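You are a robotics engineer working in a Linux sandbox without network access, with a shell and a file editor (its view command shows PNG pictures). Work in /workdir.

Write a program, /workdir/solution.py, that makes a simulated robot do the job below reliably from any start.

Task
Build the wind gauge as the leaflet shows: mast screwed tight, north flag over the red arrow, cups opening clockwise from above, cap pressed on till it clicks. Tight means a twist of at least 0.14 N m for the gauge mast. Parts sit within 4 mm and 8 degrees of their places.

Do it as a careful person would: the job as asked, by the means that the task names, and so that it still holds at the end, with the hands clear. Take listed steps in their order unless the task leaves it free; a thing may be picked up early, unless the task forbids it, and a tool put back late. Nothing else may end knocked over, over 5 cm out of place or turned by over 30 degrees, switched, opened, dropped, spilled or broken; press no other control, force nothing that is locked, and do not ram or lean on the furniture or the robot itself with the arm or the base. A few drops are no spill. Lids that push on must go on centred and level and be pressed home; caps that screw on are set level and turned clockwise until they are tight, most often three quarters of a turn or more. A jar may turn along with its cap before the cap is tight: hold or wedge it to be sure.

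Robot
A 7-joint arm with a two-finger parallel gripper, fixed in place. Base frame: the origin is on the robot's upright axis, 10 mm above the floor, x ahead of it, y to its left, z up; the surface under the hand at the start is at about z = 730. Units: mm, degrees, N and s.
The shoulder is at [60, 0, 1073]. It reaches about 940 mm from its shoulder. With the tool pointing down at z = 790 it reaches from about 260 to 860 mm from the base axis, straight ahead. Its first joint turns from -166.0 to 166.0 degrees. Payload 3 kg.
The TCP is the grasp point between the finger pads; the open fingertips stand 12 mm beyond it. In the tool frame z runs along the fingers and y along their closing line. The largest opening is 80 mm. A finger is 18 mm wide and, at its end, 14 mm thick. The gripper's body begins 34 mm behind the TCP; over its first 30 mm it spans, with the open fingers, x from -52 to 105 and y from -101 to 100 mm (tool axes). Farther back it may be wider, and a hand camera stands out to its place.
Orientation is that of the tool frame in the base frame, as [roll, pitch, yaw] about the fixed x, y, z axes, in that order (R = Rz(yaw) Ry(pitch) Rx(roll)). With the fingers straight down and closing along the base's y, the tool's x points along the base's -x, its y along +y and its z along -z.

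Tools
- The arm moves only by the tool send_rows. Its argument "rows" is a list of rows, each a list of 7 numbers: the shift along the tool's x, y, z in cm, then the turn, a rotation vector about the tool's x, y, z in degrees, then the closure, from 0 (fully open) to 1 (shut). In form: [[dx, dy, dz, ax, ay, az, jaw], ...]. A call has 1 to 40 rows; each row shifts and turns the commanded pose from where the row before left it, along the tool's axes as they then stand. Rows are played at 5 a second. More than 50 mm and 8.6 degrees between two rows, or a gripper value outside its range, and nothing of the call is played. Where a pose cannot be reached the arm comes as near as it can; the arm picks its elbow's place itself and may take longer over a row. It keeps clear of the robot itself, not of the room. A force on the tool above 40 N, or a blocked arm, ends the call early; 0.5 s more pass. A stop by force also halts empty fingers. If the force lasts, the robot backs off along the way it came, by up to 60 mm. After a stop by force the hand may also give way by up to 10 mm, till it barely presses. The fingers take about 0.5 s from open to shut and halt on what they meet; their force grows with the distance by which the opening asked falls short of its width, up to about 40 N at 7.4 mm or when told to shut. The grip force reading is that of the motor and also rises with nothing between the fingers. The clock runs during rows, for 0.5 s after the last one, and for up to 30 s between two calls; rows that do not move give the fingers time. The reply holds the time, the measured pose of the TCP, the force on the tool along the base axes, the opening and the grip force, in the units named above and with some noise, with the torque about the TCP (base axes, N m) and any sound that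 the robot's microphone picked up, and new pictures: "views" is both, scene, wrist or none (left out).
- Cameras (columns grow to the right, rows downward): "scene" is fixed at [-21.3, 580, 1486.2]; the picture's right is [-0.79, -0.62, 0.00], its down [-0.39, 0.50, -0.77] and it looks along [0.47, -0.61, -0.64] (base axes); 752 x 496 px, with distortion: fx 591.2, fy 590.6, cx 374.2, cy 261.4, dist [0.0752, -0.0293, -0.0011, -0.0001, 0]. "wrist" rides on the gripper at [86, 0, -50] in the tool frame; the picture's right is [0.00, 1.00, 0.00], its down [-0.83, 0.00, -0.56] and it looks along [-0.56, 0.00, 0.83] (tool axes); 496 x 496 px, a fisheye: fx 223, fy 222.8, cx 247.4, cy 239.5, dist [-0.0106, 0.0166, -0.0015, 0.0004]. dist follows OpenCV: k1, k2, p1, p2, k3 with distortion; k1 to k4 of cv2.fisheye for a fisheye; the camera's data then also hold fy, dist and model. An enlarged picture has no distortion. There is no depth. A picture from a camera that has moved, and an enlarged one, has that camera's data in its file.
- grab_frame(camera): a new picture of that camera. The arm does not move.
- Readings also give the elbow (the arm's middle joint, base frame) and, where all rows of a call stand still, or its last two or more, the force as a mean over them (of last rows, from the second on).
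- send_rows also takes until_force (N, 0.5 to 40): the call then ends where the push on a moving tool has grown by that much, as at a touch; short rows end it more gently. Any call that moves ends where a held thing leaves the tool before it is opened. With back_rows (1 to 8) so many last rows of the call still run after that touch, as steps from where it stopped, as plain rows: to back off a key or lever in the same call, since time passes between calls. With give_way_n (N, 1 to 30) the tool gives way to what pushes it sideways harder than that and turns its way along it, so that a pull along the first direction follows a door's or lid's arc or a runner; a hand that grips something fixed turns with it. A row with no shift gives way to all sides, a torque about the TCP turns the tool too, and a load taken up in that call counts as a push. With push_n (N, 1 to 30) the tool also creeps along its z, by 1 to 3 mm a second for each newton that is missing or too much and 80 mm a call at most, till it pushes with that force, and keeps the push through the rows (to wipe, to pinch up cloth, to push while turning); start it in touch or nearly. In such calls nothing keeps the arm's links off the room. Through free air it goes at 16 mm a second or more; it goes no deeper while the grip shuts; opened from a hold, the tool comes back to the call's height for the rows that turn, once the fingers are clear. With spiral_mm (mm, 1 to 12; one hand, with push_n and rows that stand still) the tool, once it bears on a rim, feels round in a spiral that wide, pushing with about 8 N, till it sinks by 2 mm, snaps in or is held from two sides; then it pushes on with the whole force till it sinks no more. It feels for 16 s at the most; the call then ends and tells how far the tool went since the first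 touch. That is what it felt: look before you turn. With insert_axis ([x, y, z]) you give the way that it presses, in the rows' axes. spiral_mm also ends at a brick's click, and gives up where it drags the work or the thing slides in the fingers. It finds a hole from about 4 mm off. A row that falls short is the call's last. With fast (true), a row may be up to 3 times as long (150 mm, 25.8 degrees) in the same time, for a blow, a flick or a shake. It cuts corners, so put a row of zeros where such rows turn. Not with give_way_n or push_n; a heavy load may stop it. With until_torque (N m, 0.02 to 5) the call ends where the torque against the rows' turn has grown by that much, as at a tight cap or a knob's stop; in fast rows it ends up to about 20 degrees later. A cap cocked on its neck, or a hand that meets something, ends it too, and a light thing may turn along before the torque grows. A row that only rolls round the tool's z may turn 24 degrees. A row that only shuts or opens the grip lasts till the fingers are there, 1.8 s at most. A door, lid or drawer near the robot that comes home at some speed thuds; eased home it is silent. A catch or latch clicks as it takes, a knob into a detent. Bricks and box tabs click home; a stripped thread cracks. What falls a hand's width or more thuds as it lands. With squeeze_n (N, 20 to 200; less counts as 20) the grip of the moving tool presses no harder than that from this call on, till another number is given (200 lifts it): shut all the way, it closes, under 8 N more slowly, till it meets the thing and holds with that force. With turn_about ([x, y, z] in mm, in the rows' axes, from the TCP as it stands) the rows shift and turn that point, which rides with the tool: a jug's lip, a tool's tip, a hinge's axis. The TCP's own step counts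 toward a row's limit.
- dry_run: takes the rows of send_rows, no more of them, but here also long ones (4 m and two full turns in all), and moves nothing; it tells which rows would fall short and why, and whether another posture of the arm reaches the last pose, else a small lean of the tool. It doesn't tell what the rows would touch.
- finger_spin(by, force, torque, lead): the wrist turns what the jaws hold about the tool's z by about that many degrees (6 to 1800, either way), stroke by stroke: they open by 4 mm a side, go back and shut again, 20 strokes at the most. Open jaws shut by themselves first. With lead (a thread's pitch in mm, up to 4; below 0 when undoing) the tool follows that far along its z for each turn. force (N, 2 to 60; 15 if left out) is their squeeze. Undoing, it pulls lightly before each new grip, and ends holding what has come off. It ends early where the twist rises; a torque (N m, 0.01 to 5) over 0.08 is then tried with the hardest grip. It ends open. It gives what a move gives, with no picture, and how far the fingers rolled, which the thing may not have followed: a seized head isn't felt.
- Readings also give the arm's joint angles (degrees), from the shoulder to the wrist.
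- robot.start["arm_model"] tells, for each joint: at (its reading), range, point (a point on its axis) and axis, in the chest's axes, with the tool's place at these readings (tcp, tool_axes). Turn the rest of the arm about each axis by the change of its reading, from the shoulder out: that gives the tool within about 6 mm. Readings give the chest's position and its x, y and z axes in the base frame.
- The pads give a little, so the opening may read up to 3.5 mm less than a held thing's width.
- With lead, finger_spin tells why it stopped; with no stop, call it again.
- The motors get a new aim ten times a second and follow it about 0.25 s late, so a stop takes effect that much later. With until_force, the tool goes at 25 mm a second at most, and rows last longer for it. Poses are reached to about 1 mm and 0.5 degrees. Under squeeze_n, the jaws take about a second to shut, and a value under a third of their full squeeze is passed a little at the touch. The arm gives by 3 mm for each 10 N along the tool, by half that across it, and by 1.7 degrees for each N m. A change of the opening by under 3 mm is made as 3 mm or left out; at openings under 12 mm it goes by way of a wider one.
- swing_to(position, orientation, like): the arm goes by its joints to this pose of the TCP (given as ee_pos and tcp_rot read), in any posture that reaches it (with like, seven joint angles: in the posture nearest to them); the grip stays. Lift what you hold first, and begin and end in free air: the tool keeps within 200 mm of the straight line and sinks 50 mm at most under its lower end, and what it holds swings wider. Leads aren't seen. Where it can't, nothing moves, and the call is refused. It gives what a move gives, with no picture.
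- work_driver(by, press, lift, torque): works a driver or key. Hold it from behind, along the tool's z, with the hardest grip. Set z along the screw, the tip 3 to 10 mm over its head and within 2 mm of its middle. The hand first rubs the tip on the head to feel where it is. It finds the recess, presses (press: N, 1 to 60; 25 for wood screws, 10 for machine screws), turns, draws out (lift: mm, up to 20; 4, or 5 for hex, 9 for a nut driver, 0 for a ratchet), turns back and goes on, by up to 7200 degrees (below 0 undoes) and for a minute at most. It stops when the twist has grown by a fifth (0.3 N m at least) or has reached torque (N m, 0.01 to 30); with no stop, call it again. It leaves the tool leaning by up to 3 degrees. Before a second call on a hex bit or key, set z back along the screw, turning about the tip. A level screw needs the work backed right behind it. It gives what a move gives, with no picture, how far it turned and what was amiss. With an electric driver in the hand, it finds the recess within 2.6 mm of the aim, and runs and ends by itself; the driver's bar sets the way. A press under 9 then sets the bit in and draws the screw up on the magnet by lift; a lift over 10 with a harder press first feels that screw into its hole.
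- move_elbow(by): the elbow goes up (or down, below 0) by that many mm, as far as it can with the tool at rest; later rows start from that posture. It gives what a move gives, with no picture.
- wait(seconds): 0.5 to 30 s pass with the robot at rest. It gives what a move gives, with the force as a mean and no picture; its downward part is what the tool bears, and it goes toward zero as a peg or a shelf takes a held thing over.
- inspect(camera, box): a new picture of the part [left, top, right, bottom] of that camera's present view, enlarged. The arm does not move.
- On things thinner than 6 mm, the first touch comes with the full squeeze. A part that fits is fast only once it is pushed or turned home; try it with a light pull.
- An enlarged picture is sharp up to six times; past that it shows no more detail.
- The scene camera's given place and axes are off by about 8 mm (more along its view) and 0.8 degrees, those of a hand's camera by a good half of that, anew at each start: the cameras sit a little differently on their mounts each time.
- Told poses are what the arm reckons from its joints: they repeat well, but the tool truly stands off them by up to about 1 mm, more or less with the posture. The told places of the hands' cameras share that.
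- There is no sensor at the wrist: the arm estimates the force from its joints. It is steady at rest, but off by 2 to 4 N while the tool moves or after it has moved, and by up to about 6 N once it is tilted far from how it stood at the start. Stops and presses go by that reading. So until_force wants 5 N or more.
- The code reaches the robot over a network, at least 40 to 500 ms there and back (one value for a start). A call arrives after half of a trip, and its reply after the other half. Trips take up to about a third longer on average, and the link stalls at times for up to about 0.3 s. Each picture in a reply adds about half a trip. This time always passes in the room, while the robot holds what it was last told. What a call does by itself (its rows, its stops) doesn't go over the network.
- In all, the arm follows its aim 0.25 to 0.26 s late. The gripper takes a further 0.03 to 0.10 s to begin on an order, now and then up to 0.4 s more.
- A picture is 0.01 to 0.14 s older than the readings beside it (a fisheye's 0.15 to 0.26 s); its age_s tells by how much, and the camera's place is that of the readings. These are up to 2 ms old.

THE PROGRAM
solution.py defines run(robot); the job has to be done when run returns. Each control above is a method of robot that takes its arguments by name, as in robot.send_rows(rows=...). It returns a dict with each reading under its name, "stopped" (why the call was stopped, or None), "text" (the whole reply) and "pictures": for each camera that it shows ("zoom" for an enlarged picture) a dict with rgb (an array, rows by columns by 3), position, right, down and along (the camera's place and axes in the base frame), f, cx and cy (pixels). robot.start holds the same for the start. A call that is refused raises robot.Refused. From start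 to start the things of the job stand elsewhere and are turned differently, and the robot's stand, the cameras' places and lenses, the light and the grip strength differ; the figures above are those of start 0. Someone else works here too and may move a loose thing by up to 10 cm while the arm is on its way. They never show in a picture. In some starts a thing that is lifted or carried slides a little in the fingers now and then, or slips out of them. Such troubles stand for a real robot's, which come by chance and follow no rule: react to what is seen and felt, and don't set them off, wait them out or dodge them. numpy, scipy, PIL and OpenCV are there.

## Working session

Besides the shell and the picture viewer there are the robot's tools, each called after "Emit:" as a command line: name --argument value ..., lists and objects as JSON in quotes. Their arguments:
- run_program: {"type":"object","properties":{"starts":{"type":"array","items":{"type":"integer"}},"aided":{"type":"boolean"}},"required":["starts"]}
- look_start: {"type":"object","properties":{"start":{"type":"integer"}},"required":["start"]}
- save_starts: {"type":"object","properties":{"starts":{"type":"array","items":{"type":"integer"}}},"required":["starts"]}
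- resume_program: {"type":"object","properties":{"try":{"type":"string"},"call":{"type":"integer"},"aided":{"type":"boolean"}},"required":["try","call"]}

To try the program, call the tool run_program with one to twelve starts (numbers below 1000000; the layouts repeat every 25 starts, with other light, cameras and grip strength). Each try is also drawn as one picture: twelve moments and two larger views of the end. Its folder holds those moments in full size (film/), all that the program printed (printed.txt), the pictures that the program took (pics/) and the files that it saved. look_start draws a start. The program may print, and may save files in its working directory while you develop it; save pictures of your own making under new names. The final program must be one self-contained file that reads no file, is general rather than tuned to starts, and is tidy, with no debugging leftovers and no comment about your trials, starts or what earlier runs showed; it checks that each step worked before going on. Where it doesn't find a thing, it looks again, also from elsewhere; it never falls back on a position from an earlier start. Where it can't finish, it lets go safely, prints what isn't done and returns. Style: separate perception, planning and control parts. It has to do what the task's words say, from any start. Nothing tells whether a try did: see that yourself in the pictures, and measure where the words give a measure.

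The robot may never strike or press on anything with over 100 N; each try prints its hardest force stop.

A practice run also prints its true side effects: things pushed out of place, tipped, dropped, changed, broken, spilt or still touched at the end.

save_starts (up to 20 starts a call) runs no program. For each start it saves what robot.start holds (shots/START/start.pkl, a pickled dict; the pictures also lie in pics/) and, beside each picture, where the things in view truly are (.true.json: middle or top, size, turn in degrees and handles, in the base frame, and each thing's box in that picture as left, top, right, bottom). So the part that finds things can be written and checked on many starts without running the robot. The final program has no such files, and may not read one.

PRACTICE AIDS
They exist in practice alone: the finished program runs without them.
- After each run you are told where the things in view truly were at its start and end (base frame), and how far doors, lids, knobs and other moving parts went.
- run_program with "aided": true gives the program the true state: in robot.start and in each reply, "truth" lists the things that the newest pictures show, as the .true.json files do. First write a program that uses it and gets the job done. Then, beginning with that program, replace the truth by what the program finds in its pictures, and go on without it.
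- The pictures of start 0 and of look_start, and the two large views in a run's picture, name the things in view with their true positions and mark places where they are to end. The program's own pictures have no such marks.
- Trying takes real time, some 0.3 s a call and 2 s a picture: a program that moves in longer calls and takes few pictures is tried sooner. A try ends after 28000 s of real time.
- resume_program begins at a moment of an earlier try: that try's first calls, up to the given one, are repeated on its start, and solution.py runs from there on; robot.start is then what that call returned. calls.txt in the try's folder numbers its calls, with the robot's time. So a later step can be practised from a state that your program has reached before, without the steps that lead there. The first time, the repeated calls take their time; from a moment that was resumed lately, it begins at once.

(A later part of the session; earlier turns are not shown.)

```bash
cd /workdir && cat src/34_calibrate.py src/36_locate.py src/40_arm.py src/42_world.py
```

```text
def calibrate(views, base):
    """From views of the base: the error of the wrist camera's told mount, and the base's pose.

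    The views' cameras are set right on the way.
    """
    def unpack(x):
        return from_vector(x[:6]), base @ from_vector(np.r_[x[6:9], 0, 0, x[9]])

    def misses(x):
        error, T = unpack(x)
        for view in views:
            view.camera = view.told @ error
        return np.concatenate([m.misses(T) * np.sqrt(m.weights) for m in matches] + [x[:3] / 5, x[3:6] / 0.5])

    alone = [fit_pose(BASE.shape, base, [view], (10, 7, 4, 2, 1), (8, 8, 8, 0.5, 0.5, 2)) for view in views]
    matches = [match_edges(BASE.shape, T, view, 1.0) for T, view in zip(alone, views)
               if edge_support(BASE.shape, T, [view]) > 0.35]
    x = np.zeros(10)
    for reach in (2.0, 1.2, 1.0, 1.0):
        x = least_squares(misses, x, loss="soft_l1", f_scale=0.7).x
        misses(x)
        matches = [match_edges(BASE.shape, unpack(x)[1], view, reach) for view in views]
    return unpack(x)


LIKELY, SURE = 0.3, 0.5


def levelled(kind, fit, views):
    """The fit with the part set flat, where it is nearly so and the views bear that out as well."""
    score, T = fit
    middle = apply(T, kind.shape.middle)
    if not kind.period and abs(T[2, 2]) < 0.7:
        T = T @ turn("z", heading(T[2, :2]) - 90)
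    ups = [T[:3, :3] @ (rest @ twin)[2, :3] for rest in kind.rests + kind.falls for twin in kind.twins(360)]
    up = max(ups, key=lambda v: v[2])
    tilt = angle_between(up, UP)
    stands_on_tenon = kind.has_tenon and T[2, 2] > 0.7
    if np.radians(tilt) * kind.shape.radius < 5 and not stands_on_tenon:
        flat = from_vector(np.r_[middle, unit(np.cross(up, UP)) * tilt]) @ shift(*-middle) @ T
        views = showing(views, middle)[:3]
        flat = fit_pose(kind.shape, flat, views, (2, 1.2, 0.7), LEVEL)
        flat_score = support(kind.shape, flat, views)
        if flat_score > score - 0.03:
            return flat_score, flat
    return score, T


def homes(kind, base):
    """The poses in which the tray's fittings hold a part of this kind."""
    if kind is MAST:
        return [base @ MAST_RING]
    if kind in (TAIL, POINTER):
        return [base @ holder @ shift(z=ARM_HEIGHT) @ turn("z", yaw) for holder in HOLDERS for yaw in (0, 180)]
    return []


def locate(kind, views, guesses, spots, reach, plausible):
    """The best (support, pose) for a part: at one of the guessed poses, or else near one of the spots."""
    fits = [(0.0, None)]

    def best_with(more):
        fits.extend(fit for fit in more if plausible(fit[1]))
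        return max(fits, key=lambda fit: fit[0])

    tried = [refine(kind.shape, T, views) for T in guesses]
    best = best_with(right_side_up(fit, views) if kind is CUP else fit for fit in tried)
    if best[0] < SURE + 0.05:
        best = best_with(search(kind, views, spots, reach))
    if best[0] < SURE + 0.05:
        best = best_with(search(kind, views, spots, reach, unusual=True))
    return best if best[1] is None else levelled(kind, best, views)


def locate_leaflet(view, base):
    """The pose of the leaflet, which stands behind the tray, or None."""
    template = Template(LEAFLET.shape)
    guesses = [template.slid(base @ shift(0, y, TABLE_LEVEL) @ turn("z", yaw), view, 70)
               for y in range(150, 300, 15) for yaw in range(-30, 31)]
    poses = [fit_pose(LEAFLET.shape, T, [view], (12, 8, 4, 2), (30, 30, 0.01, 0.01, 0.01, 10))
             for _, T in distinct(guesses, LEAFLET.shape, 8, 8)]
    T = max(poses, key=lambda P: edge_support(LEAFLET.shape, P, [view]))
    return T if edge_support(LEAFLET.shape, T, [view]) > 0.4 else None


def locate_held(kind, held, tool, view):
    """The best (support, pose in the tool frame) for a held part, which may have slid or swung between the pads."""
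    def fitted(T, slack):
        T = fit_pose(kind.shape, tool @ T, [view], (1.5 * slack, slack, 0.7, 0.5),
                     (slack, 0.3, slack, 1, 5 * slack, 1), tool)
        return support(kind.shape, T, [view]), inverse(tool) @ T

    best = fitted(held, 1.0)
    if best[0] < SURE:
        down = -tool[:3, :3].T @ way_out(tool)
        others = [fitted(shift(*down * slide) @ turn("y", swing) @ held, 2.5)
                  for slide in (0, 4, 8, 13) for swing in (0, -8, 8, -18, 18, -30, 30)]
        other = max(others, key=lambda fit: fit[0])
        best = other if other[0] > best[0] + 0.04 else best
    return best


# =============================================================================
# Planning: the arm's kinematics
# =============================================================================

JOINT_MARGIN = 4.0
STRAIGHTEST_ELBOW = 34.0
JOINT_EASE = np.array([1, 1, 0.4, 1, 1, 1, 1.5])
JOINT_EFFORT = np.array([1, 1, 1, 1, 0.5, 0.5, 0.3])


class Kinematics:
    """Forward and inverse kinematics of the arm, for many postures at once."""

    def __init__(self, start):
        model = start["arm_model"]
        chest = pose(start["chest position"], np.array(start["chest axes"]).T)
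        self.rest = np.array(model["at"], float)
        self.low, self.high = np.array(model["range"], float).T
        self.points = apply(chest, model["point"])
        self.axes = unit(model["axis"]) @ chest[:3, :3].T
        self.tool = chest @ pose(model["tcp"], np.array(model["tool_axes"]).T)
        self.shoulder = self.points[0]
        self._wrist = apply(inverse(self.tool), self.points[6])
        self._length = np.linalg.norm(np.diff(self.points[[0, 3, 5, 6]], axis=0), axis=1).sum()
        self._cross = np.array([np.cross(np.eye(3), axis) for axis in self.axes])

    def chain(self, joints):
        """For n postures: each joint's point and axis, and the tool's pose."""
        angles = np.radians(np.atleast_2d(joints) - self.rest)[..., None, None]
        turns = np.eye(3) + np.sin(angles) * self._cross + (1 - np.cos(angles)) * (self._cross @ self._cross)
        count = len(turns)
        R, point = np.broadcast_to(np.eye(3), (count, 3, 3)), np.tile(self.shoulder, (count, 1))
        points, axes = np.empty((count, 7, 3)), np.empty((count, 7, 3))
        links = np.diff(np.r_[self.points, self.tool[None, :3, 3]], axis=0)
        for j in range(7):
            points[:, j], axes[:, j] = point, R @ self.axes[j]
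            R = R @ turns[:, j]
            point = point + R @ links[j]
        tools = np.tile(np.eye(4), (count, 1, 1))
        tools[:, :3, :3], tools[:, :3, 3] = R @ self.tool[:3, :3], point
        return points, axes, tools

    def tool_at(self, joints):
        return self.chain(joints)[2][0]

    def may_reach(self, tool):
        """A quick test that rules out poses far beyond the arm's length."""
        return np.linalg.norm(apply(tool, self._wrist) - self.shoulder) < self._length

    def solve(self, targets, seeds, rounds=40):
        """Postures near the seeds that reach the targets, and which of them do."""
        joints = np.array(np.atleast_2d(seeds), float)
        targets = np.broadcast_to(targets, (len(joints), 4, 4))
        low, high = self.low + JOINT_MARGIN, self.high - JOINT_MARGIN
        low[3] = STRAIGHTEST_ELBOW
        reached = np.zeros(len(joints), bool)
        for _ in range(rounds):
            busy = np.flatnonzero(~reached)
            if len(busy) == 0:
                break
            q, goal = joints[busy], targets[busy]
            points, axes, tools = self.chain(q)
            twist = Rotation.from_matrix(goal[:, :3, :3] @ tools[:, :3, :3].transpose(0, 2, 1)).as_rotvec()
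            error = np.c_[(goal[:, :3, 3] - tools[:, :3, 3]) / 300, twist]
            size = np.linalg.norm(error, axis=1)
            reached[busy] = size < 1e-3
            J = np.concatenate([np.cross(axes, tools[:, None, :3, 3] - points) / 300, axes], axis=2)
            push = (J @ error[..., None])[..., 0]
            ease = JOINT_EASE * ~(((q <= low) & (push < 0)) | ((q >= high) & (push > 0)))
            eased = J * ease[..., None]
            damping = (2e-5 + 0.02 * size ** 2)[:, None, None] * np.eye(6)
            step = np.degrees(eased @ np.linalg.solve(J.transpose(0, 2, 1) @ eased + damping, error[..., None]))[..., 0]
            step *= np.minimum(1, 25 / np.maximum(np.abs(step).max(axis=1, keepdims=True), 1e-9))
            joints[busy] = np.clip(q + step, low, high)
        return joints, reached

    def seeds(self, target):
        """Elbow-up postures that face the target, to start the search from."""
        bearing = heading(target[:3, 3] - 200 * target[:3, 2] - self.shoulder)
        seeds = np.array([[bearing - 0.7 * swivel, 25, swivel, 100, 0, 55, 0] for swivel in (0, -35, 35)], float)
        for seed, tool in zip(seeds, self.chain(seeds)[2]):
            swing = np.cross(tool[:3, 2], target[:3, 2])
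            aligned = from_vector(np.r_[0, 0, 0, unit(swing) * angle_between(tool[:3, 2], target[:3, 2])]) @ tool
            roll = heading(aligned[:3, :3].T @ target[:3, 0])
            centre = (self.low[6] + self.high[6]) / 2
            seed[6] = centre + wrap(roll - centre)
        return seeds

    def strain(self, joints):
        """How awkward postures are: near a limit, stretched out, or with the elbow swung aside."""
        joints = np.atleast_2d(joints)
        room = np.minimum(joints - self.low, self.high - joints)
        room[:, 3] = np.minimum(room[:, 3], joints[:, 3] - STRAIGHTEST_ELBOW + 3)
        return np.sum(np.maximum(1 - room / 25, 0) ** 2, axis=1) * 3 + (joints[:, 2] / 70) ** 2 + (joints[:, 4] / 150) ** 2

    def postures(self, targets):
        """For each target the postures that reach it, the easiest first."""
        if len(targets) == 0:
            return []
        seeds = np.array([self.seeds(target) for target in targets])
        count = seeds.shape[1]
        joints, reached = self.solve(np.repeat(np.array(targets), count, axis=0), seeds.reshape(-1, 7))
        found = [q[ok] for q, ok in zip(joints.reshape(-1, count, 7), reached.reshape(-1, count))]
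        return [q[np.argsort(self.strain(q))] if len(q) else q for q in found]


# =============================================================================
# Planning: what is where, and how near the hand comes to it
# =============================================================================

def tapered(*levels):
    """A solid from rectangles (z, xs, ys)."""
    return Solid([(x, y, z) for z, xs, ys in levels for x in xs for y in ys])


@functools.lru_cache(maxsize=None)
def hand_shape(opening):
    """The hand in the tool frame. All but the fingers are a few mm too large, to keep them farther from things."""
    h = opening / 2
    finger = [tapered((12, span(18), (h, h + 14)), (-6, span(18), (h, h + 15))),
              tapered((-6, span(18), (h + 3, h + 15)), (-23, span(21), (h + 10, h + 27)), (-36, span(21), (h + 10, h + 27)))]
    body = tapered((-33, span(35), span(204)), (-41, span(45), span(210)), (-100, span(68), span(210)), (-128, span(68), span(210)))
    camera = box((64, 109), span(50), (-93, -30))
    bracket = tapered((-87, (25, 30), span(40)), (-100, (25, 85), span(40)), (-66, (80, 85), span(40)))
    connector = box((-54, -20), span(38), (-88, -45))
    wrist = lathe([(50, -108), (54, -250)], sides=12)
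    pilot = box((-70, 70), (20, 92), (-155, -109))
    return Shape(finger + [piece.moved(turn("z", 180)) for piece in finger] + [body, camera, bracket, connector, wrist, pilot])


@functools.lru_cache(maxsize=None)
def hand_outline(opening):
    """What the wrist camera sees of the hand: the fingers and the body."""
    return Shape(hand_shape(opening).solids[:5])


def ring(radius, y):
    return [(x, y, z) for x, z, _ in circle(radius, 0, 12)]


# The arm's links about the wrist's bend, whose axis is y; z runs along the forearm or along the tool.
FOREARM = Shape([Solid(circle(56, -265, 12) + circle(56, -210, 12) + ring(50, 40) + ring(48, 110) + ring(35, 130)),
                 lathe([(60, -384), (56, -265)], sides=12)])
WRIST = Shape([Solid(ring(49, -45) + ring(49, 45) + [(x + 88, y, z) for x, y, z in circle(45, -82, 12) + circle(45, 51, 12)])])


@dataclass(eq=False)
class Part:
    """One of the kit's parts. Its pose is None while it is held or lost; it is mounted once it is where it belongs."""
    kind: Kind
    pose: np.ndarray = None
    mounted: bool = False
    seat: "Seat" = None

    @property
    def middle(self):
        return apply(self.pose, self.kind.shape.middle)


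@dataclass(eq=False)
class Seat:
    """A place on a carrier, into which a part slides from above by depth.

    It may be let go at any of the drops above the place, and stands proud of it until it is fastened.
    """
    carrier: Part
    place: np.ndarray
    depth: float
    drops: tuple = (0,)
    proud: float = 0.0

    @property
    def pose(self):
        return self.carrier.pose @ self.place

    def misfit(self, part):
        """How far the part is from the place: sideways, upward, and in degrees. Parts that spin on the mast may point any way."""
        T = inverse(self.pose) @ part.pose
        if part.kind in SPINNERS or not part.kind.period:
            angle = angle_between(T[:3, 2], UP)
        else:
            angle = min(gap(T, twin)[1] for twin in part.kind.twins())
        return np.array([np.linalg.norm(T[:2, 3]), T[2, 3], angle])

    def aligned(self, part):
        """Of the part's poses that look alike, the one that is nearest to the place."""
        return min((part.pose @ twin for twin in part.kind.twins()), key=lambda T: gap(T, self.pose)[1])

    def holds(self, part, loosely=False):
        sideways, upward, angle = self.misfit(part)
        return sideways < 3.5 and -3.5 < upward < 3 + loosely * self.proud and angle < 7


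def slot(carrier, angle=0.0, reach=0.0):
    return Seat(carrier, turn("z", angle) @ shift(reach, 0, ARM_HEIGHT), TENON)


class World:
    """What is known of the bench. The tray's frame is where the base first stood."""

    def __init__(self, tray):
        self.base = Part(BASE, mounted=True)
        self.holders = [Part(HOLDER, mounted=True) for _ in HOLDERS]
        self.parts = [Part(kind) for kind in KINDS]
        self.leaflet = None
        self.lay_out(tray)

    def lay_out(self, tray):
        self.tray = self.base.pose = tray
        for holder, T in zip(self.holders, HOLDERS):
            holder.pose = tray @ T

    def part(self, kind):
        return next(part for part in self.parts if part.kind is kind)

    def loose_parts(self):
        return [part for part in self.parts if not part.mounted and part.pose is not None]

    def move(self, part, T):
        """Notes a part's new pose, and with it those of the parts that it carries."""
        for other in self.parts:
            if other.seat and other.seat.carrier is part and other.pose is not None:
                self.move(other, T @ inverse(part.pose) @ other.pose)
        part.pose = T

    @contextlib.contextmanager
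    def supposing(self, *lifted):
        """For the time of a plan, the world without these parts; all poses are put back afterwards."""
        poses = [part.pose for part in self.parts]
        for part in lifted:
            part.pose = None
        try:
            yield
        finally:
            for part, T in zip(self.parts, poses):
                part.pose = T

    def bodies(self, without=()):
        """The shape and pose of everything on the tray."""
        parts = [part for part in (self.base, *self.holders, *self.parts) if part.pose is not None and part not in without]
        return [(shape, self.tray @ T) for shape, T in FITTINGS] + [(part.kind.shape, part.pose) for part in parts]

    def obstacles(self, without=(), cluttered=False):
        leaflet = self.tray @ LEAFLET_NEAREST if self.leaflet is None else self.leaflet
        blocks = [block.moved(self.tray) for block in GROUND + KEEP_OUT + [CLUTTER] * cluttered]
        blocks += [BASE.shape.solids[0].moved(self.base.pose), LEAFLET_BULK.solids[0].moved(leaflet)]
        clouds = [apply(T, shape.cloud) for shape, T in self.bodies(without)]
        return Obstacles(Shape(blocks), clouds + [apply(leaflet, LEAFLET_BULK.edge)])


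class Obstacles:
    """Large convex blocks, and clouds of points for the small things."""

    def __init__(self, blocks, clouds):
        self.blocks, self.clouds = blocks, clouds
        self.lows = np.array([cloud.min(axis=0) for cloud in clouds])
        self.highs = np.array([cloud.max(axis=0) for cloud in clouds])

    def points_within(self, low, high):
        near = np.flatnonzero(np.all((self.lows < high) & (self.highs > low), axis=1))
        return np.concatenate([self.clouds[k] for k in near]) if len(near) else np.zeros((0, 3))

    def clearance(self, shape, T, enough):
        """How far the shape at this pose stays from everything, up to enough."""
        corners = apply(T, shape.corners)
        least = min(enough, self.blocks.distance(corners).min())
        points = self.points_within(corners.min(axis=0) - enough, corners.max(axis=0) + enough)
        local = T[:3, :3].T @ (points - T[:3, 3]).T
        near = np.all((local > shape.low[:, None] - enough) & (local < shape.high[:, None] + enough), axis=0)
        return min(least, shape.distance(local[:, near].T).min()) if near.any() else least
```

```bash
cd /workdir && cat src/44_planner.py src/46_leaflet.py
```

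```text
# =============================================================================
# Planning: ways for the hand
# =============================================================================

MARGIN, ARM_MARGIN = 0.8, 12.0
FREE_AIR = 20.0
PAD_MIDDLE, FINGERTIP = 3.0, 12.0
HEADROOM = 12.0


@dataclass
class Load:
    """The jaws' opening, and the shape that they hold with its pose in the tool frame."""
    opening: float
    shape: Shape = None
    held: np.ndarray = None

    def clearance(self, obstacles, tool, enough):
        least = obstacles.clearance(hand_shape(round(self.opening)), tool, enough)
        return least if self.shape is None else obstacles.clearance(self.shape, tool @ self.held, least)


@dataclass
class Approach:
    """Tool poses joined by straight lines, from free air to the work, and the posture at the first."""
    poses: list
    posture: np.ndarray


def way_out(tool):
    """The most upward direction along the pads' faces."""
    closing = tool[:3, 1]
    return unit(UP - closing[2] * closing)


class Router:
    """Finds ways from free air to the work, and swings through free air."""

    def __init__(self, kinematics, world):
        self.kinematics, self.world = kinematics, world

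    def arm_room(self, obstacles, posture, enough):
        """By how much the forearm and the wrist exceed their margin, up to enough."""
        (points,), (axes,), _ = self.kinematics.chain(posture)
        forearm = pose(points[5], np.c_[np.cross(axes[5], axes[4]), axes[5], axes[4]])
        wrist = pose(points[5], np.c_[np.cross(axes[6], axes[5]), -axes[5], axes[6]])
        return obstacles.clearance(WRIST, wrist, obstacles.clearance(FOREARM, forearm, enough + ARM_MARGIN)) - ARM_MARGIN

    def room(self, obstacles, postures, load):
        """The clearance of the arm, the hand and its load in each posture, up to FREE_AIR."""
        return (self.arm_room(obstacles, posture, load.clearance(obstacles, tool, FREE_AIR))
                for posture, tool in zip(np.atleast_2d(postures), self.kinematics.chain(postures)[2]))

    def is_free(self, obstacles, posture, load):
        return next(self.room(obstacles, posture, load)) > FREE_AIR - 0.01

    def follow(self, posture, tool):
        """The posture after a short straight move to this pose, or None where the arm can't follow."""
        (after,), (reached,) = self.kinematics.solve(tool, posture)
        return after if reached and np.abs(after - posture).max() < 30 else None

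    def gate(self, tool, posture, load):
        """The nearest pose in free air that a straight move reaches, with its posture; or None."""
        near, wide = self.world.obstacles(), self.world.obstacles(cluttered=True)
        inward = unit((self.kinematics.shoulder - tool[:3, 3]) * (1, 1, 0))
        outward = unit((tool[:3, 3] - self.world.tray[:3, 3]) * (1, 1, 0))
        least, least_for_arm = load.clearance(near, tool, 4.0) - 0.6, self.arm_room(near, posture, 0.0) - 2
        ways = [(way, posture) for way in unit([UP, UP - tool[:3, 2], -tool[:3, 2], 2 * UP + inward, UP + outward])]
        for length in np.arange(0, 330, 8.0):
            open_ways = []
            for way, posture in ways:
                T = shift(*way * length) @ tool
                posture = self.follow(posture, T) if load.clearance(near, T, 4.0) >= least else None
                if posture is not None and self.arm_room(near, posture, 0.0) >= least_for_arm:
                    if self.is_free(wide, posture, load):
                        return T, posture
                    open_ways.append((way, posture))
            ways = open_ways
        return None

    def approach(self, tool, posture, lift, load):
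        """The way to a tool pose that ends with a move against the vector lift, or None."""
        hover = shift(*lift) @ tool
        obstacles = self.world.obstacles()
        for share in np.linspace(0, 1, 4):
            posture = self.follow(posture, shift(*lift * share) @ tool)
            if posture is None or self.arm_room(obstacles, posture, 0.0) < -2:
                return None
        gate = self.gate(hover, posture, load)
        return gate and Approach([gate[0], hover, tool], gate[1])

    def raised(self, posture):
        """Postures with the tool higher up and nearer to the robot."""
        tool = self.kinematics.tool_at(posture)
        inward = (self.kinematics.shoulder - tool[:3, 3]) * (1, 1, 0)
        pull = unit(inward) * np.clip(np.linalg.norm(inward) - 480, -60, 150)
        targets = [shift(*UP * rise + share * pull) @ tool for rise in (50, 120, 200, 280) for share in (0, 1)]
        postures, reached = self.kinematics.solve(np.array(targets), [posture] * len(targets))
        return list(postures[reached])

    def swings(self, start, end, load):
        """Lists of postures through which the arm can swing from start to end, the best first: short, and with a load over the tray."""
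        obstacles = self.world.obstacles(cluttered=True)
        least = min(14.0, *(room - 1 for room in self.room(obstacles, [start, end], load)))
        nodes = [start, end] + self.raised(start) + self.raised(end) + self.raised((start + end) / 2)

        @functools.lru_cache(maxsize=None)
        def is_clear(a, b):
            distance, angle = gap(self.kinematics.tool_at(nodes[a]), self.kinematics.tool_at(nodes[b]))
            count = int(max(distance / 15 + angle / 6, np.abs(nodes[a] - nodes[b]).max() / 4)) + 3
            return all(room >= least for room in self.room(obstacles, np.linspace(nodes[a], nodes[b], count), load))

        @functools.lru_cache(maxsize=None)
        def cost(a, b):
            effort = 25 + np.linalg.norm((nodes[a] - nodes[b]) * JOINT_EFFORT)
            if load.shape is None:
                return effort
            places = apply(inverse(self.world.tray), self.kinematics.chain(np.linspace(nodes[a], nodes[b], 7))[2][:, :3, 3])
            return effort * (1 + np.maximum(TRAY_FRONT + 60 - places[:, 1], 0).mean() / 30)

        paths = [(0, *stops, 1) for count in range(3) for stops in itertools.permutations(range(2, len(nodes)), count)]
        for path in sorted(paths, key=lambda path: sum(map(cost, path, path[1:]))):
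            if all(is_clear(a, b) for a, b in zip(path, path[1:])):
                yield [nodes[k] for k in path[1:]]

    def viewpoints(self, point, distance, sights, mount, start, load):
        """Postures in free air from which the wrist camera sees the point, the best first.

        sights holds (direction of sight, cost) pairs; mount is the camera's pose in the tool frame.
        """
        obstacles = self.world.obstacles(cluttered=True)
        tools, costs = [], []
        for sight, cost in sights:
            for bearing in heading(point - self.kinematics.shoulder) + np.arange(0, 360, 90):
                across = unit(np.cross(sight, turn("z", bearing)[:3, 0]))
                camera = pose(point - distance * sight, np.c_[np.cross(across, sight), across, sight])
                tools.append(camera @ turn("y", 20) @ shift(*-mount[:3, 3]))
                costs.append(cost)
        options = [(cost + self.kinematics.strain(found[0])[0] + np.linalg.norm((found[0] - start) * JOINT_EFFORT) / 100, found[0])
                   for cost, found in zip(costs, self.kinematics.postures(tools)) if len(found)]
        for _, posture in sorted(options, key=lambda option: option[0]):
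            if self.is_free(obstacles, posture, load):
                yield posture


# =============================================================================
# Planning: grips, and transfers of a part from where it lies to where it belongs
# =============================================================================

@dataclass
class Grip:
    """How the hand takes a part: the tool's pose in the part's frame, and the opening on the way there."""
    hold: Hold
    tool: np.ndarray
    opening: float
    cost: float


@dataclass
class Goal:
    """A pose for a part, reached straight down from lift mm above; without a seat, it is on the tray."""
    pose: np.ndarray
    lift: float
    cost: float = 0.0
    seat: Seat = None


@dataclass
class Transfer:
    part: Part
    grip: Grip
    goal: Goal
    cost: float
    way_in: Approach = None


def release_opening(hold):
    return float(np.clip(hold.width + 8, 13, 80))


def seat_goals(kind, seats, cost=0.0):
    return [Goal(seat.pose @ shift(z=drop) @ twin, seat.depth - drop + HEADROOM, cost + drop / 20, seat)
            for seat in seats for twin in kind.twins() for drop in seat.drops]


def parking_goals(poses, costs=itertools.repeat(0.0)):
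    """A part that lay askew may have to be let go a little above the tray."""
    return [Goal(shift(z=drop) @ T, 20, cost + drop / 3) for T, cost in zip(poses, costs) for drop in (0.6, 2, 4, 7, 11)]


def bite(points):
    """How far inside the pads' outline these points of the tool frame lie."""
    return np.minimum(9 - np.abs(points[:, 0]), np.minimum(points[:, 2] + 5.3, FINGERTIP - points[:, 2]))


class Planner:
    """Chooses grips that suit both ends of a transfer."""
    LEANS = range(-80, 81, 5)

    def __init__(self, router):
        self.router, self.kinematics, self.world = router, router.kinematics, router.world
        self.shunned = []

    def grips(self, kind, T, obstacles):
        """The grips on a part at this pose that leave the hand clear of the obstacles."""
        own = apply(T, kind.shape.cloud)
        grips = []
        for hold, flip in itertools.product(kind.holds, (1, -1)):
            frame = T @ hold.frame
            closing, out = flip * frame[:3, 1], way_out(frame)
            if abs(closing[2]) > 0.8:
                continue
            axes = np.c_[np.cross(closing, -out), closing, -out]
            for lean, (x, z, cost) in itertools.product(self.LEANS, hold.anchors):
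                tool = pose(apply(frame, (x, 0, z)), axes) @ turn("y", lean) @ shift(z=-PAD_MIDDLE)
                if not self.kinematics.may_reach(tool):
                    continue
                for spare, penalty in ((12, 0), (6, 0.7)):
                    opening = max(hold.width + spare, 13.0)
                    clear = self._backed_off(tool, out, opening, obstacles)
                    weakness = None if clear is None else self._weakness(hold, frame, clear, own)
                    if weakness is not None:
                        grips.append(Grip(hold, inverse(T) @ clear, opening, cost + penalty + weakness + abs(lean) / 50))
                        break
        return grips

    def rough_grips(self, kind, T, obstacles):
        """Level grips across a part's bulk in all directions, which do to move it to a better place."""
        own = apply(T, kind.shape.cloud)
        grips = []
        for point, yaw, lean in itertools.product((own.mean(axis=0), (own.mean(axis=0) + T[:3, 3]) / 2), range(0, 360, 15),
                                                  range(-20, 61, 10)):
            tool = shift(*point) @ turn("z", yaw) @ UPSIDE_DOWN @ turn("y", lean) @ shift(z=-PAD_MIDDLE)
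            local = apply(inverse(tool), own)
            across = local[np.abs(local[:, 0]) < 11, 1]
            tool, opening = tool @ shift(y=(across.min() + across.max()) / 2), np.ptp(across) + 10
            tool = self._backed_off(tool, UP, opening, obstacles) if opening <= 80 and self.kinematics.may_reach(tool) else None
            if tool is not None:
                local = apply(inverse(tool), own)
                caught = np.sum(bite(local) > 0.5)
                if caught >= 12 and hand_shape(round(opening)).distance(local).min() > MARGIN:
                    hold = Hold(inverse(T) @ tool, np.ptp(across), squeeze=LIGHT_SQUEEZE)
                    grips.append(Grip(hold, hold.frame, opening, 3 + 60 / caught + abs(lean) / 50))
        return grips

    @staticmethod
    def _backed_off(tool, out, opening, obstacles):
        """The tool's pose drawn back just far enough to clear the obstacles, or None."""
        back = 0.0
        for _ in range(6):
            T = shift(*out * back) @ tool
            lack = MARGIN - obstacles.clearance(hand_shape(round(opening)), T, MARGIN)
            if lack < 0.05:
                return T
            back += lack / out[2]
            if back > 16:
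                break
        return None

    @staticmethod
    def _weakness(hold, frame, tool, own):
        """The cost of a small touch between the pads and the part; None where the hand can't hold it so."""
        back = inverse(tool)
        points = apply(back @ frame, np.insert(hold.patch, 1, 0, axis=1))
        depths = bite(points)
        size = np.linalg.norm(np.ptp(points[depths > 0], axis=0)) if depths.max() > 1.5 else 0
        if size < 2.5 or hand_shape(round(hold.width) + 3).distance(apply(back, own)).min() < 0.3:
            return None
        return 12 / size + 2 / depths.max()

    def _ease(self, tools, openings, obstacles, lifts, margin=MARGIN - 0.2):
        """For each tool pose how hard it is to work there; None where it can't be done."""
        results = [None] * len(tools)
        tight = {}
        for k, (tool, opening, moves) in enumerate(zip(tools, openings, lifts)):
            if tool[2, 2] < -0.08 - 0.04 * margin and self.kinematics.may_reach(tool):
                hand = hand_shape(round(opening))
                if obstacles.clearance(hand, tool, MARGIN) > margin:
                    steps = [shift(*move * share) @ tool for move in moves
                             for share in np.linspace(0, 1, int(np.linalg.norm(move) / 8) + 2)[1:]]
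                    least = min(obstacles.clearance(hand, T, 4.0) for T in steps)
                    if least > margin:
                        tight[k] = (4 - least) / 4 + 2 * sum(np.all(np.less(gap(tool, T), (20, 18))) for T in self.shunned)
        for k, found in zip(tight, self.kinematics.postures([tools[k] for k in tight])):
            for posture in found:
                room = self.router.arm_room(obstacles, posture, 20.0)
                if room > margin:
                    results[k] = tight[k] + (20 - room) / 20 + self.kinematics.strain(posture)[0]
                    break
        return results

    def _reachable(self, grips, T, obstacles):
        tools = [T @ grip.tool for grip in grips]
        eases = self._ease(tools, [grip.opening for grip in grips], obstacles, [[30 * way_out(tool)] for tool in tools])
        return sorted((replace(grip, cost=grip.cost + ease) for grip, ease in zip(grips, eases) if ease is not None),
                      key=lambda grip: grip.cost)

    def picks(self, part, rough=False):
        """The grips with which the arm can take the part, the best first."""
        obstacles = self.world.obstacles(without=(part,))
        grips = (self.rough_grips if rough else self.grips)(part.kind, part.pose, obstacles)
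        return self._reachable(grips, part.pose, obstacles)

    def placements(self, part, grips, goals, enough=12, **options):
        """Transfers that bring the part to a goal with one of the grips, the best first."""
        obstacles = self.world.obstacles(without=(part,))
        pairs = sorted((Transfer(part, grip, goal, grip.cost + goal.cost) for grip in grips for goal in goals), key=lambda t: t.cost)
        found = []
        for first in range(0, min(len(pairs), 20000), 200):
            batch = pairs[first:first + 200]
            if len(found) >= enough and found[enough - 1].cost < batch[0].cost + 0.5:
                break
            tools = [t.goal.pose @ t.grip.tool for t in batch]
            eases = self._ease(tools, [release_opening(t.grip.hold) for t in batch], obstacles,
                               [[t.goal.lift * UP, 25 * way_out(tool)] for t, tool in zip(batch, tools)], **options)
            found += [replace(t, cost=t.cost + ease) for t, ease in zip(batch, eases) if ease is not None]
            found.sort(key=lambda t: t.cost)
        return found

    def way_to_pick(self, part, grip):
        tool = part.pose @ grip.tool
        return self.way(tool, 30 * way_out(tool), Load(grip.opening))

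    def way_to_place(self, transfer):
        load = Load(transfer.grip.hold.width, transfer.part.kind.shape, inverse(transfer.grip.tool))
        with self.world.supposing(transfer.part):
            return self.way(transfer.goal.pose @ transfer.grip.tool, transfer.goal.lift * UP, load)

    def way(self, tool, lift, load):
        ways = (self.router.approach(tool, posture, lift, load) for posture in self.kinematics.postures([tool])[0])
        return next(filter(None, ways), None)

    def way_to_any(self, tools, opening):
        """The way down to the easiest of these poses of the empty hand, or None."""
        eases = self._ease(tools, [opening] * len(tools), self.world.obstacles(), [[30 * UP]] * len(tools))
        ranked = sorted((ease, k) for k, ease in enumerate(eases) if ease is not None)
        return next(filter(None, (self.way(tools[k], 30 * UP, Load(opening)) for _, k in ranked)), None)

    def direct(self, part, grips, goals):
        """The best transfer of the part to one of the goals, or None."""
        ways = {}
        for transfer in self.placements(part, grips, goals)[:40]:
            if id(transfer.grip) not in ways:
                ways[id(transfer.grip)] = self.way_to_pick(part, transfer.grip)
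            transfer.way_in = ways[id(transfer.grip)]
            if transfer.way_in and self.way_to_place(transfer):
                return transfer
        return None

    def free_spots(self, part, count=7):
        """Clear places on the tray for the part, the handiest first."""
        spots = apply(self.world.tray, [(x, y, 0) for x in range(-400, 401, 20) for y in range(-170, 81, 20)])
        points = np.concatenate(self.world.obstacles(without=(part,)).clouds)
        tall = np.r_[points[points[:, 2] > self.world.tray[2, 3] + 35], apply(self.world.base.pose, circle(100, 0))]
        room = cKDTree(np.r_[points, tall][:, :2]).query(spots[:, :2])[0] - part.kind.shape.radius
        elbow_room = cKDTree(tall[:, :2]).query(spots[:, :2])[0]
        reach = np.linalg.norm((spots - self.kinematics.shoulder)[:, :2], axis=1)
        merit = np.minimum(room, 40) / 20 + np.minimum(elbow_room, 150) / 50 - np.abs(reach - 500) / 120
        chosen = []
        for k in np.argsort(-merit):
            if room[k] > 8 and len(chosen) < count and all(np.linalg.norm(spots[k] - other) > 70 for other in chosen):
                chosen.append(spots[k])
        return chosen

    def parking_poses(self, part, rest):
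        """The part's poses at free places and in various directions, for one way of resting."""
        return [set_down(part.kind.shape, turn("z", yaw) @ rest, spot) for spot in self.free_spots(part) for yaw in range(0, 360, 30)]

    @staticmethod
    def tray_rests(kind):
        return [rest for rest in kind.rests if not kind.has_tenon or rest[2, 2] < 0.5] or kind.falls

    def staged(self, part, grips, goals):
        """The best transfer to a free place from which another grip brings the part to a goal, or None."""
        obstacles = self.world.obstacles(without=(part,))
        ground = Obstacles(obstacles.blocks, obstacles.clouds[-1:])
        poses, costs = [], []
        for family in filter(None, (self.parking_poses(part, rest) for rest in self.tray_rests(part.kind) if grips)):
            finals = {}
            for transfer in self.placements(part, self.grips(part.kind, family[0], ground), goals, enough=30)[:40]:
                if len(finals) < 12 and id(transfer.grip) not in finals and self.way_to_place(transfer):
                    finals[id(transfer.grip)] = replace(transfer.grip, cost=transfer.cost)
            for T in family:
                reachable = self._reachable(list(finals.values()), T, obstacles)
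                if reachable:
                    poses.append(T)
                    costs.append(reachable[0].cost + 1.5 / len(reachable))
        return self.direct(part, thinned(np.array(grips), 40), parking_goals(poses, costs))

    def aside(self, part, stands=()):
        """The best transfer to one of the stands or to any other free place, or None."""
        def elsewhere(rests):
            poses = [T for rest in rests for T in self.parking_poses(part, rest)
                     if np.linalg.norm(apply(T, part.kind.shape.middle) - part.middle) > 60]
            return parking_goals(poses, np.linspace(0, 2, len(poses)))

        grips = thinned(np.array(self.picks(part)), 40)
        if part.kind.has_tenon and part.pose[2, 2] > 0.95:
            return self.direct(part, grips, seat_goals(part.kind, stands))
        return (self.direct(part, grips, elsewhere(self.tray_rests(part.kind)))
                or self.direct(part, self.picks(part, rough=True)[:40], elsewhere([pose(axes=part.pose[:3, :3])])))

    def toward(self, part, goals):
        """The next transfer on the part's way to a goal, or None. Where no one grip does, it is first laid down elsewhere."""
        grips = self.picks(part)
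        return self.direct(part, grips, goals) or self.staged(part, grips, goals) or (self.aside(part) if len(grips) < 15 else None)


# =============================================================================
# Planning: the steps of the leaflet
# =============================================================================

class Assembly:
    """Which part goes where, in the leaflet's order.

    A lying flag has to be brought in from the side, past an empty arm of the cross. So the
    south flag goes in last, from above, and is stood up in a holder while that can still be done.
    """

    def __init__(self, planner):
        self.planner, self.world = planner, planner.world
        base, cross, mast, boom, rotor = self.world.base, *map(self.world.part, (CROSS, MAST, BOOM, ROTOR))

        def on_mast(level, yaw=0.0, **more):
            return [Seat(mast, shift(z=level - SQUARE_TOP) @ turn("z", yaw), MAST_TOP - level, **more)]

        self.compass = {flag: slot(cross, -90 * k, CROSS_REACH) for k, flag in enumerate(FLAGS)}
        self.racks = [slot(holder) for holder in self.world.holders]
        seats = {CROSS: [Seat(base, shift(z=BOSS_TOP), SQUARE_TOP - BOSS_TOP)],
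                 MAST: [Seat(base, shift(z=SQUARE_TOP), STUD_TOP - SQUARE_TOP, (THREAD_LENGTH,), THREAD_LENGTH)],
                 **{flag: [self.compass[flag]] for flag in (NORTH, WEST, EAST, SOUTH)},
                 BEARING: on_mast(BEARING_LEVEL, drops=tuple(range(0, 49, 8))),
                 BOOM: on_mast(BOOM_LEVEL),
                 POINTER: [slot(boom, 180, BOOM_REACH)],
                 TAIL: [slot(boom, 0, BOOM_REACH)],
                 SLEEVE: on_mast(SLEEVE_LEVEL, drops=(0, 6, 12, 20)),
                 ROTOR: on_mast(ROTOR_LEVEL, yaw=90),
                 CUP: [slot(rotor, angle, ROTOR_REACH) for angle in (0, 120, 240)],
                 CAP: on_mast(CAP_LEVEL, drops=(2, 4), proud=2)}
        self.steps = {part: seats[kind] for kind in seats for part in self.world.parts if part.kind is kind}

    def seats(self, part):
        """The seats that are left for this part."""
        taken = [other.seat for other in self.world.parts if other.mounted and other is not part]
        return [seat for seat in self.steps[part] if seat not in taken]

    def _roomy(self, part, seats):
        """Those of the seats in which the part would touch nothing else."""
        def room(seat):
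            obstacles = self.world.obstacles(without=(part, seat.carrier))
            return min(obstacles.clearance(part.kind.shape, seat.pose @ shift(z=4) @ twin, 4) for twin in part.kind.twins())

        return [seat for seat in seats if room(seat) >= 4]

    def free_racks(self, part):
        """The three free holders that are farthest from the other loose flags."""
        flags = [other.middle for other in self.world.loose_parts() if other.kind in FLAGS and other is not part]
        return sorted(self._roomy(part, self.racks),
                      key=lambda seat: -min((np.linalg.norm(seat.pose[:3, 3] - flag) for flag in flags), default=0))[:3]

    def next_transfer(self, part, seats):
        stands = [seat for seat in self.compass.values() if seat not in (*seats, part.seat)] if part.kind in FLAGS else []
        goals = seat_goals(part.kind, seats) + seat_goals(part.kind, self._roomy(part, stands), cost=3.0)
        return self.planner.toward(part, goals) or self.make_room(part, goals)

    def aside(self, part):
        return self.planner.aside(part, [seat for seat in self.free_racks(part) if not seat.holds(part)])

    def make_room(self, part, goals):
        """The transfer that takes away the neighbour which is most in the part's way, or None."""
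        def hindrance(other):
            corners = apply(other.pose, other.kind.shape.corners)
            distances = cdist(corners[:, :2], [part.middle[:2], goals[0].pose[:2, 3]]).min(axis=1)
            return np.max(2 * (corners[:, 2] - self.world.tray[2, 3]) - distances)

        def blocks(other):
            with self.world.supposing(other):
                return self.planner.toward(part, goals) is not None

        others = sorted((other for other in self.world.loose_parts() if other is not part), key=hindrance, reverse=True)[:5]
        return next(filter(None, map(self.aside, itertools.chain(filter(blocks, others), others[:2]))), None)

    def hemmed_in(self):
        """The parts that lie so near the base that the growing gauge would keep the hand from them."""
        parts = []
        with self.world.supposing():
            for k, (part, seats) in enumerate(self.steps.items()):
                if part.pose is not None and np.linalg.norm((part.middle - self.world.base.middle)[:2]) < 160:
                    if len(self.planner.picks(part)) < 25:
                        parts.append(part)
                part.pose = seats[k % len(seats)].pose
        return parts
```

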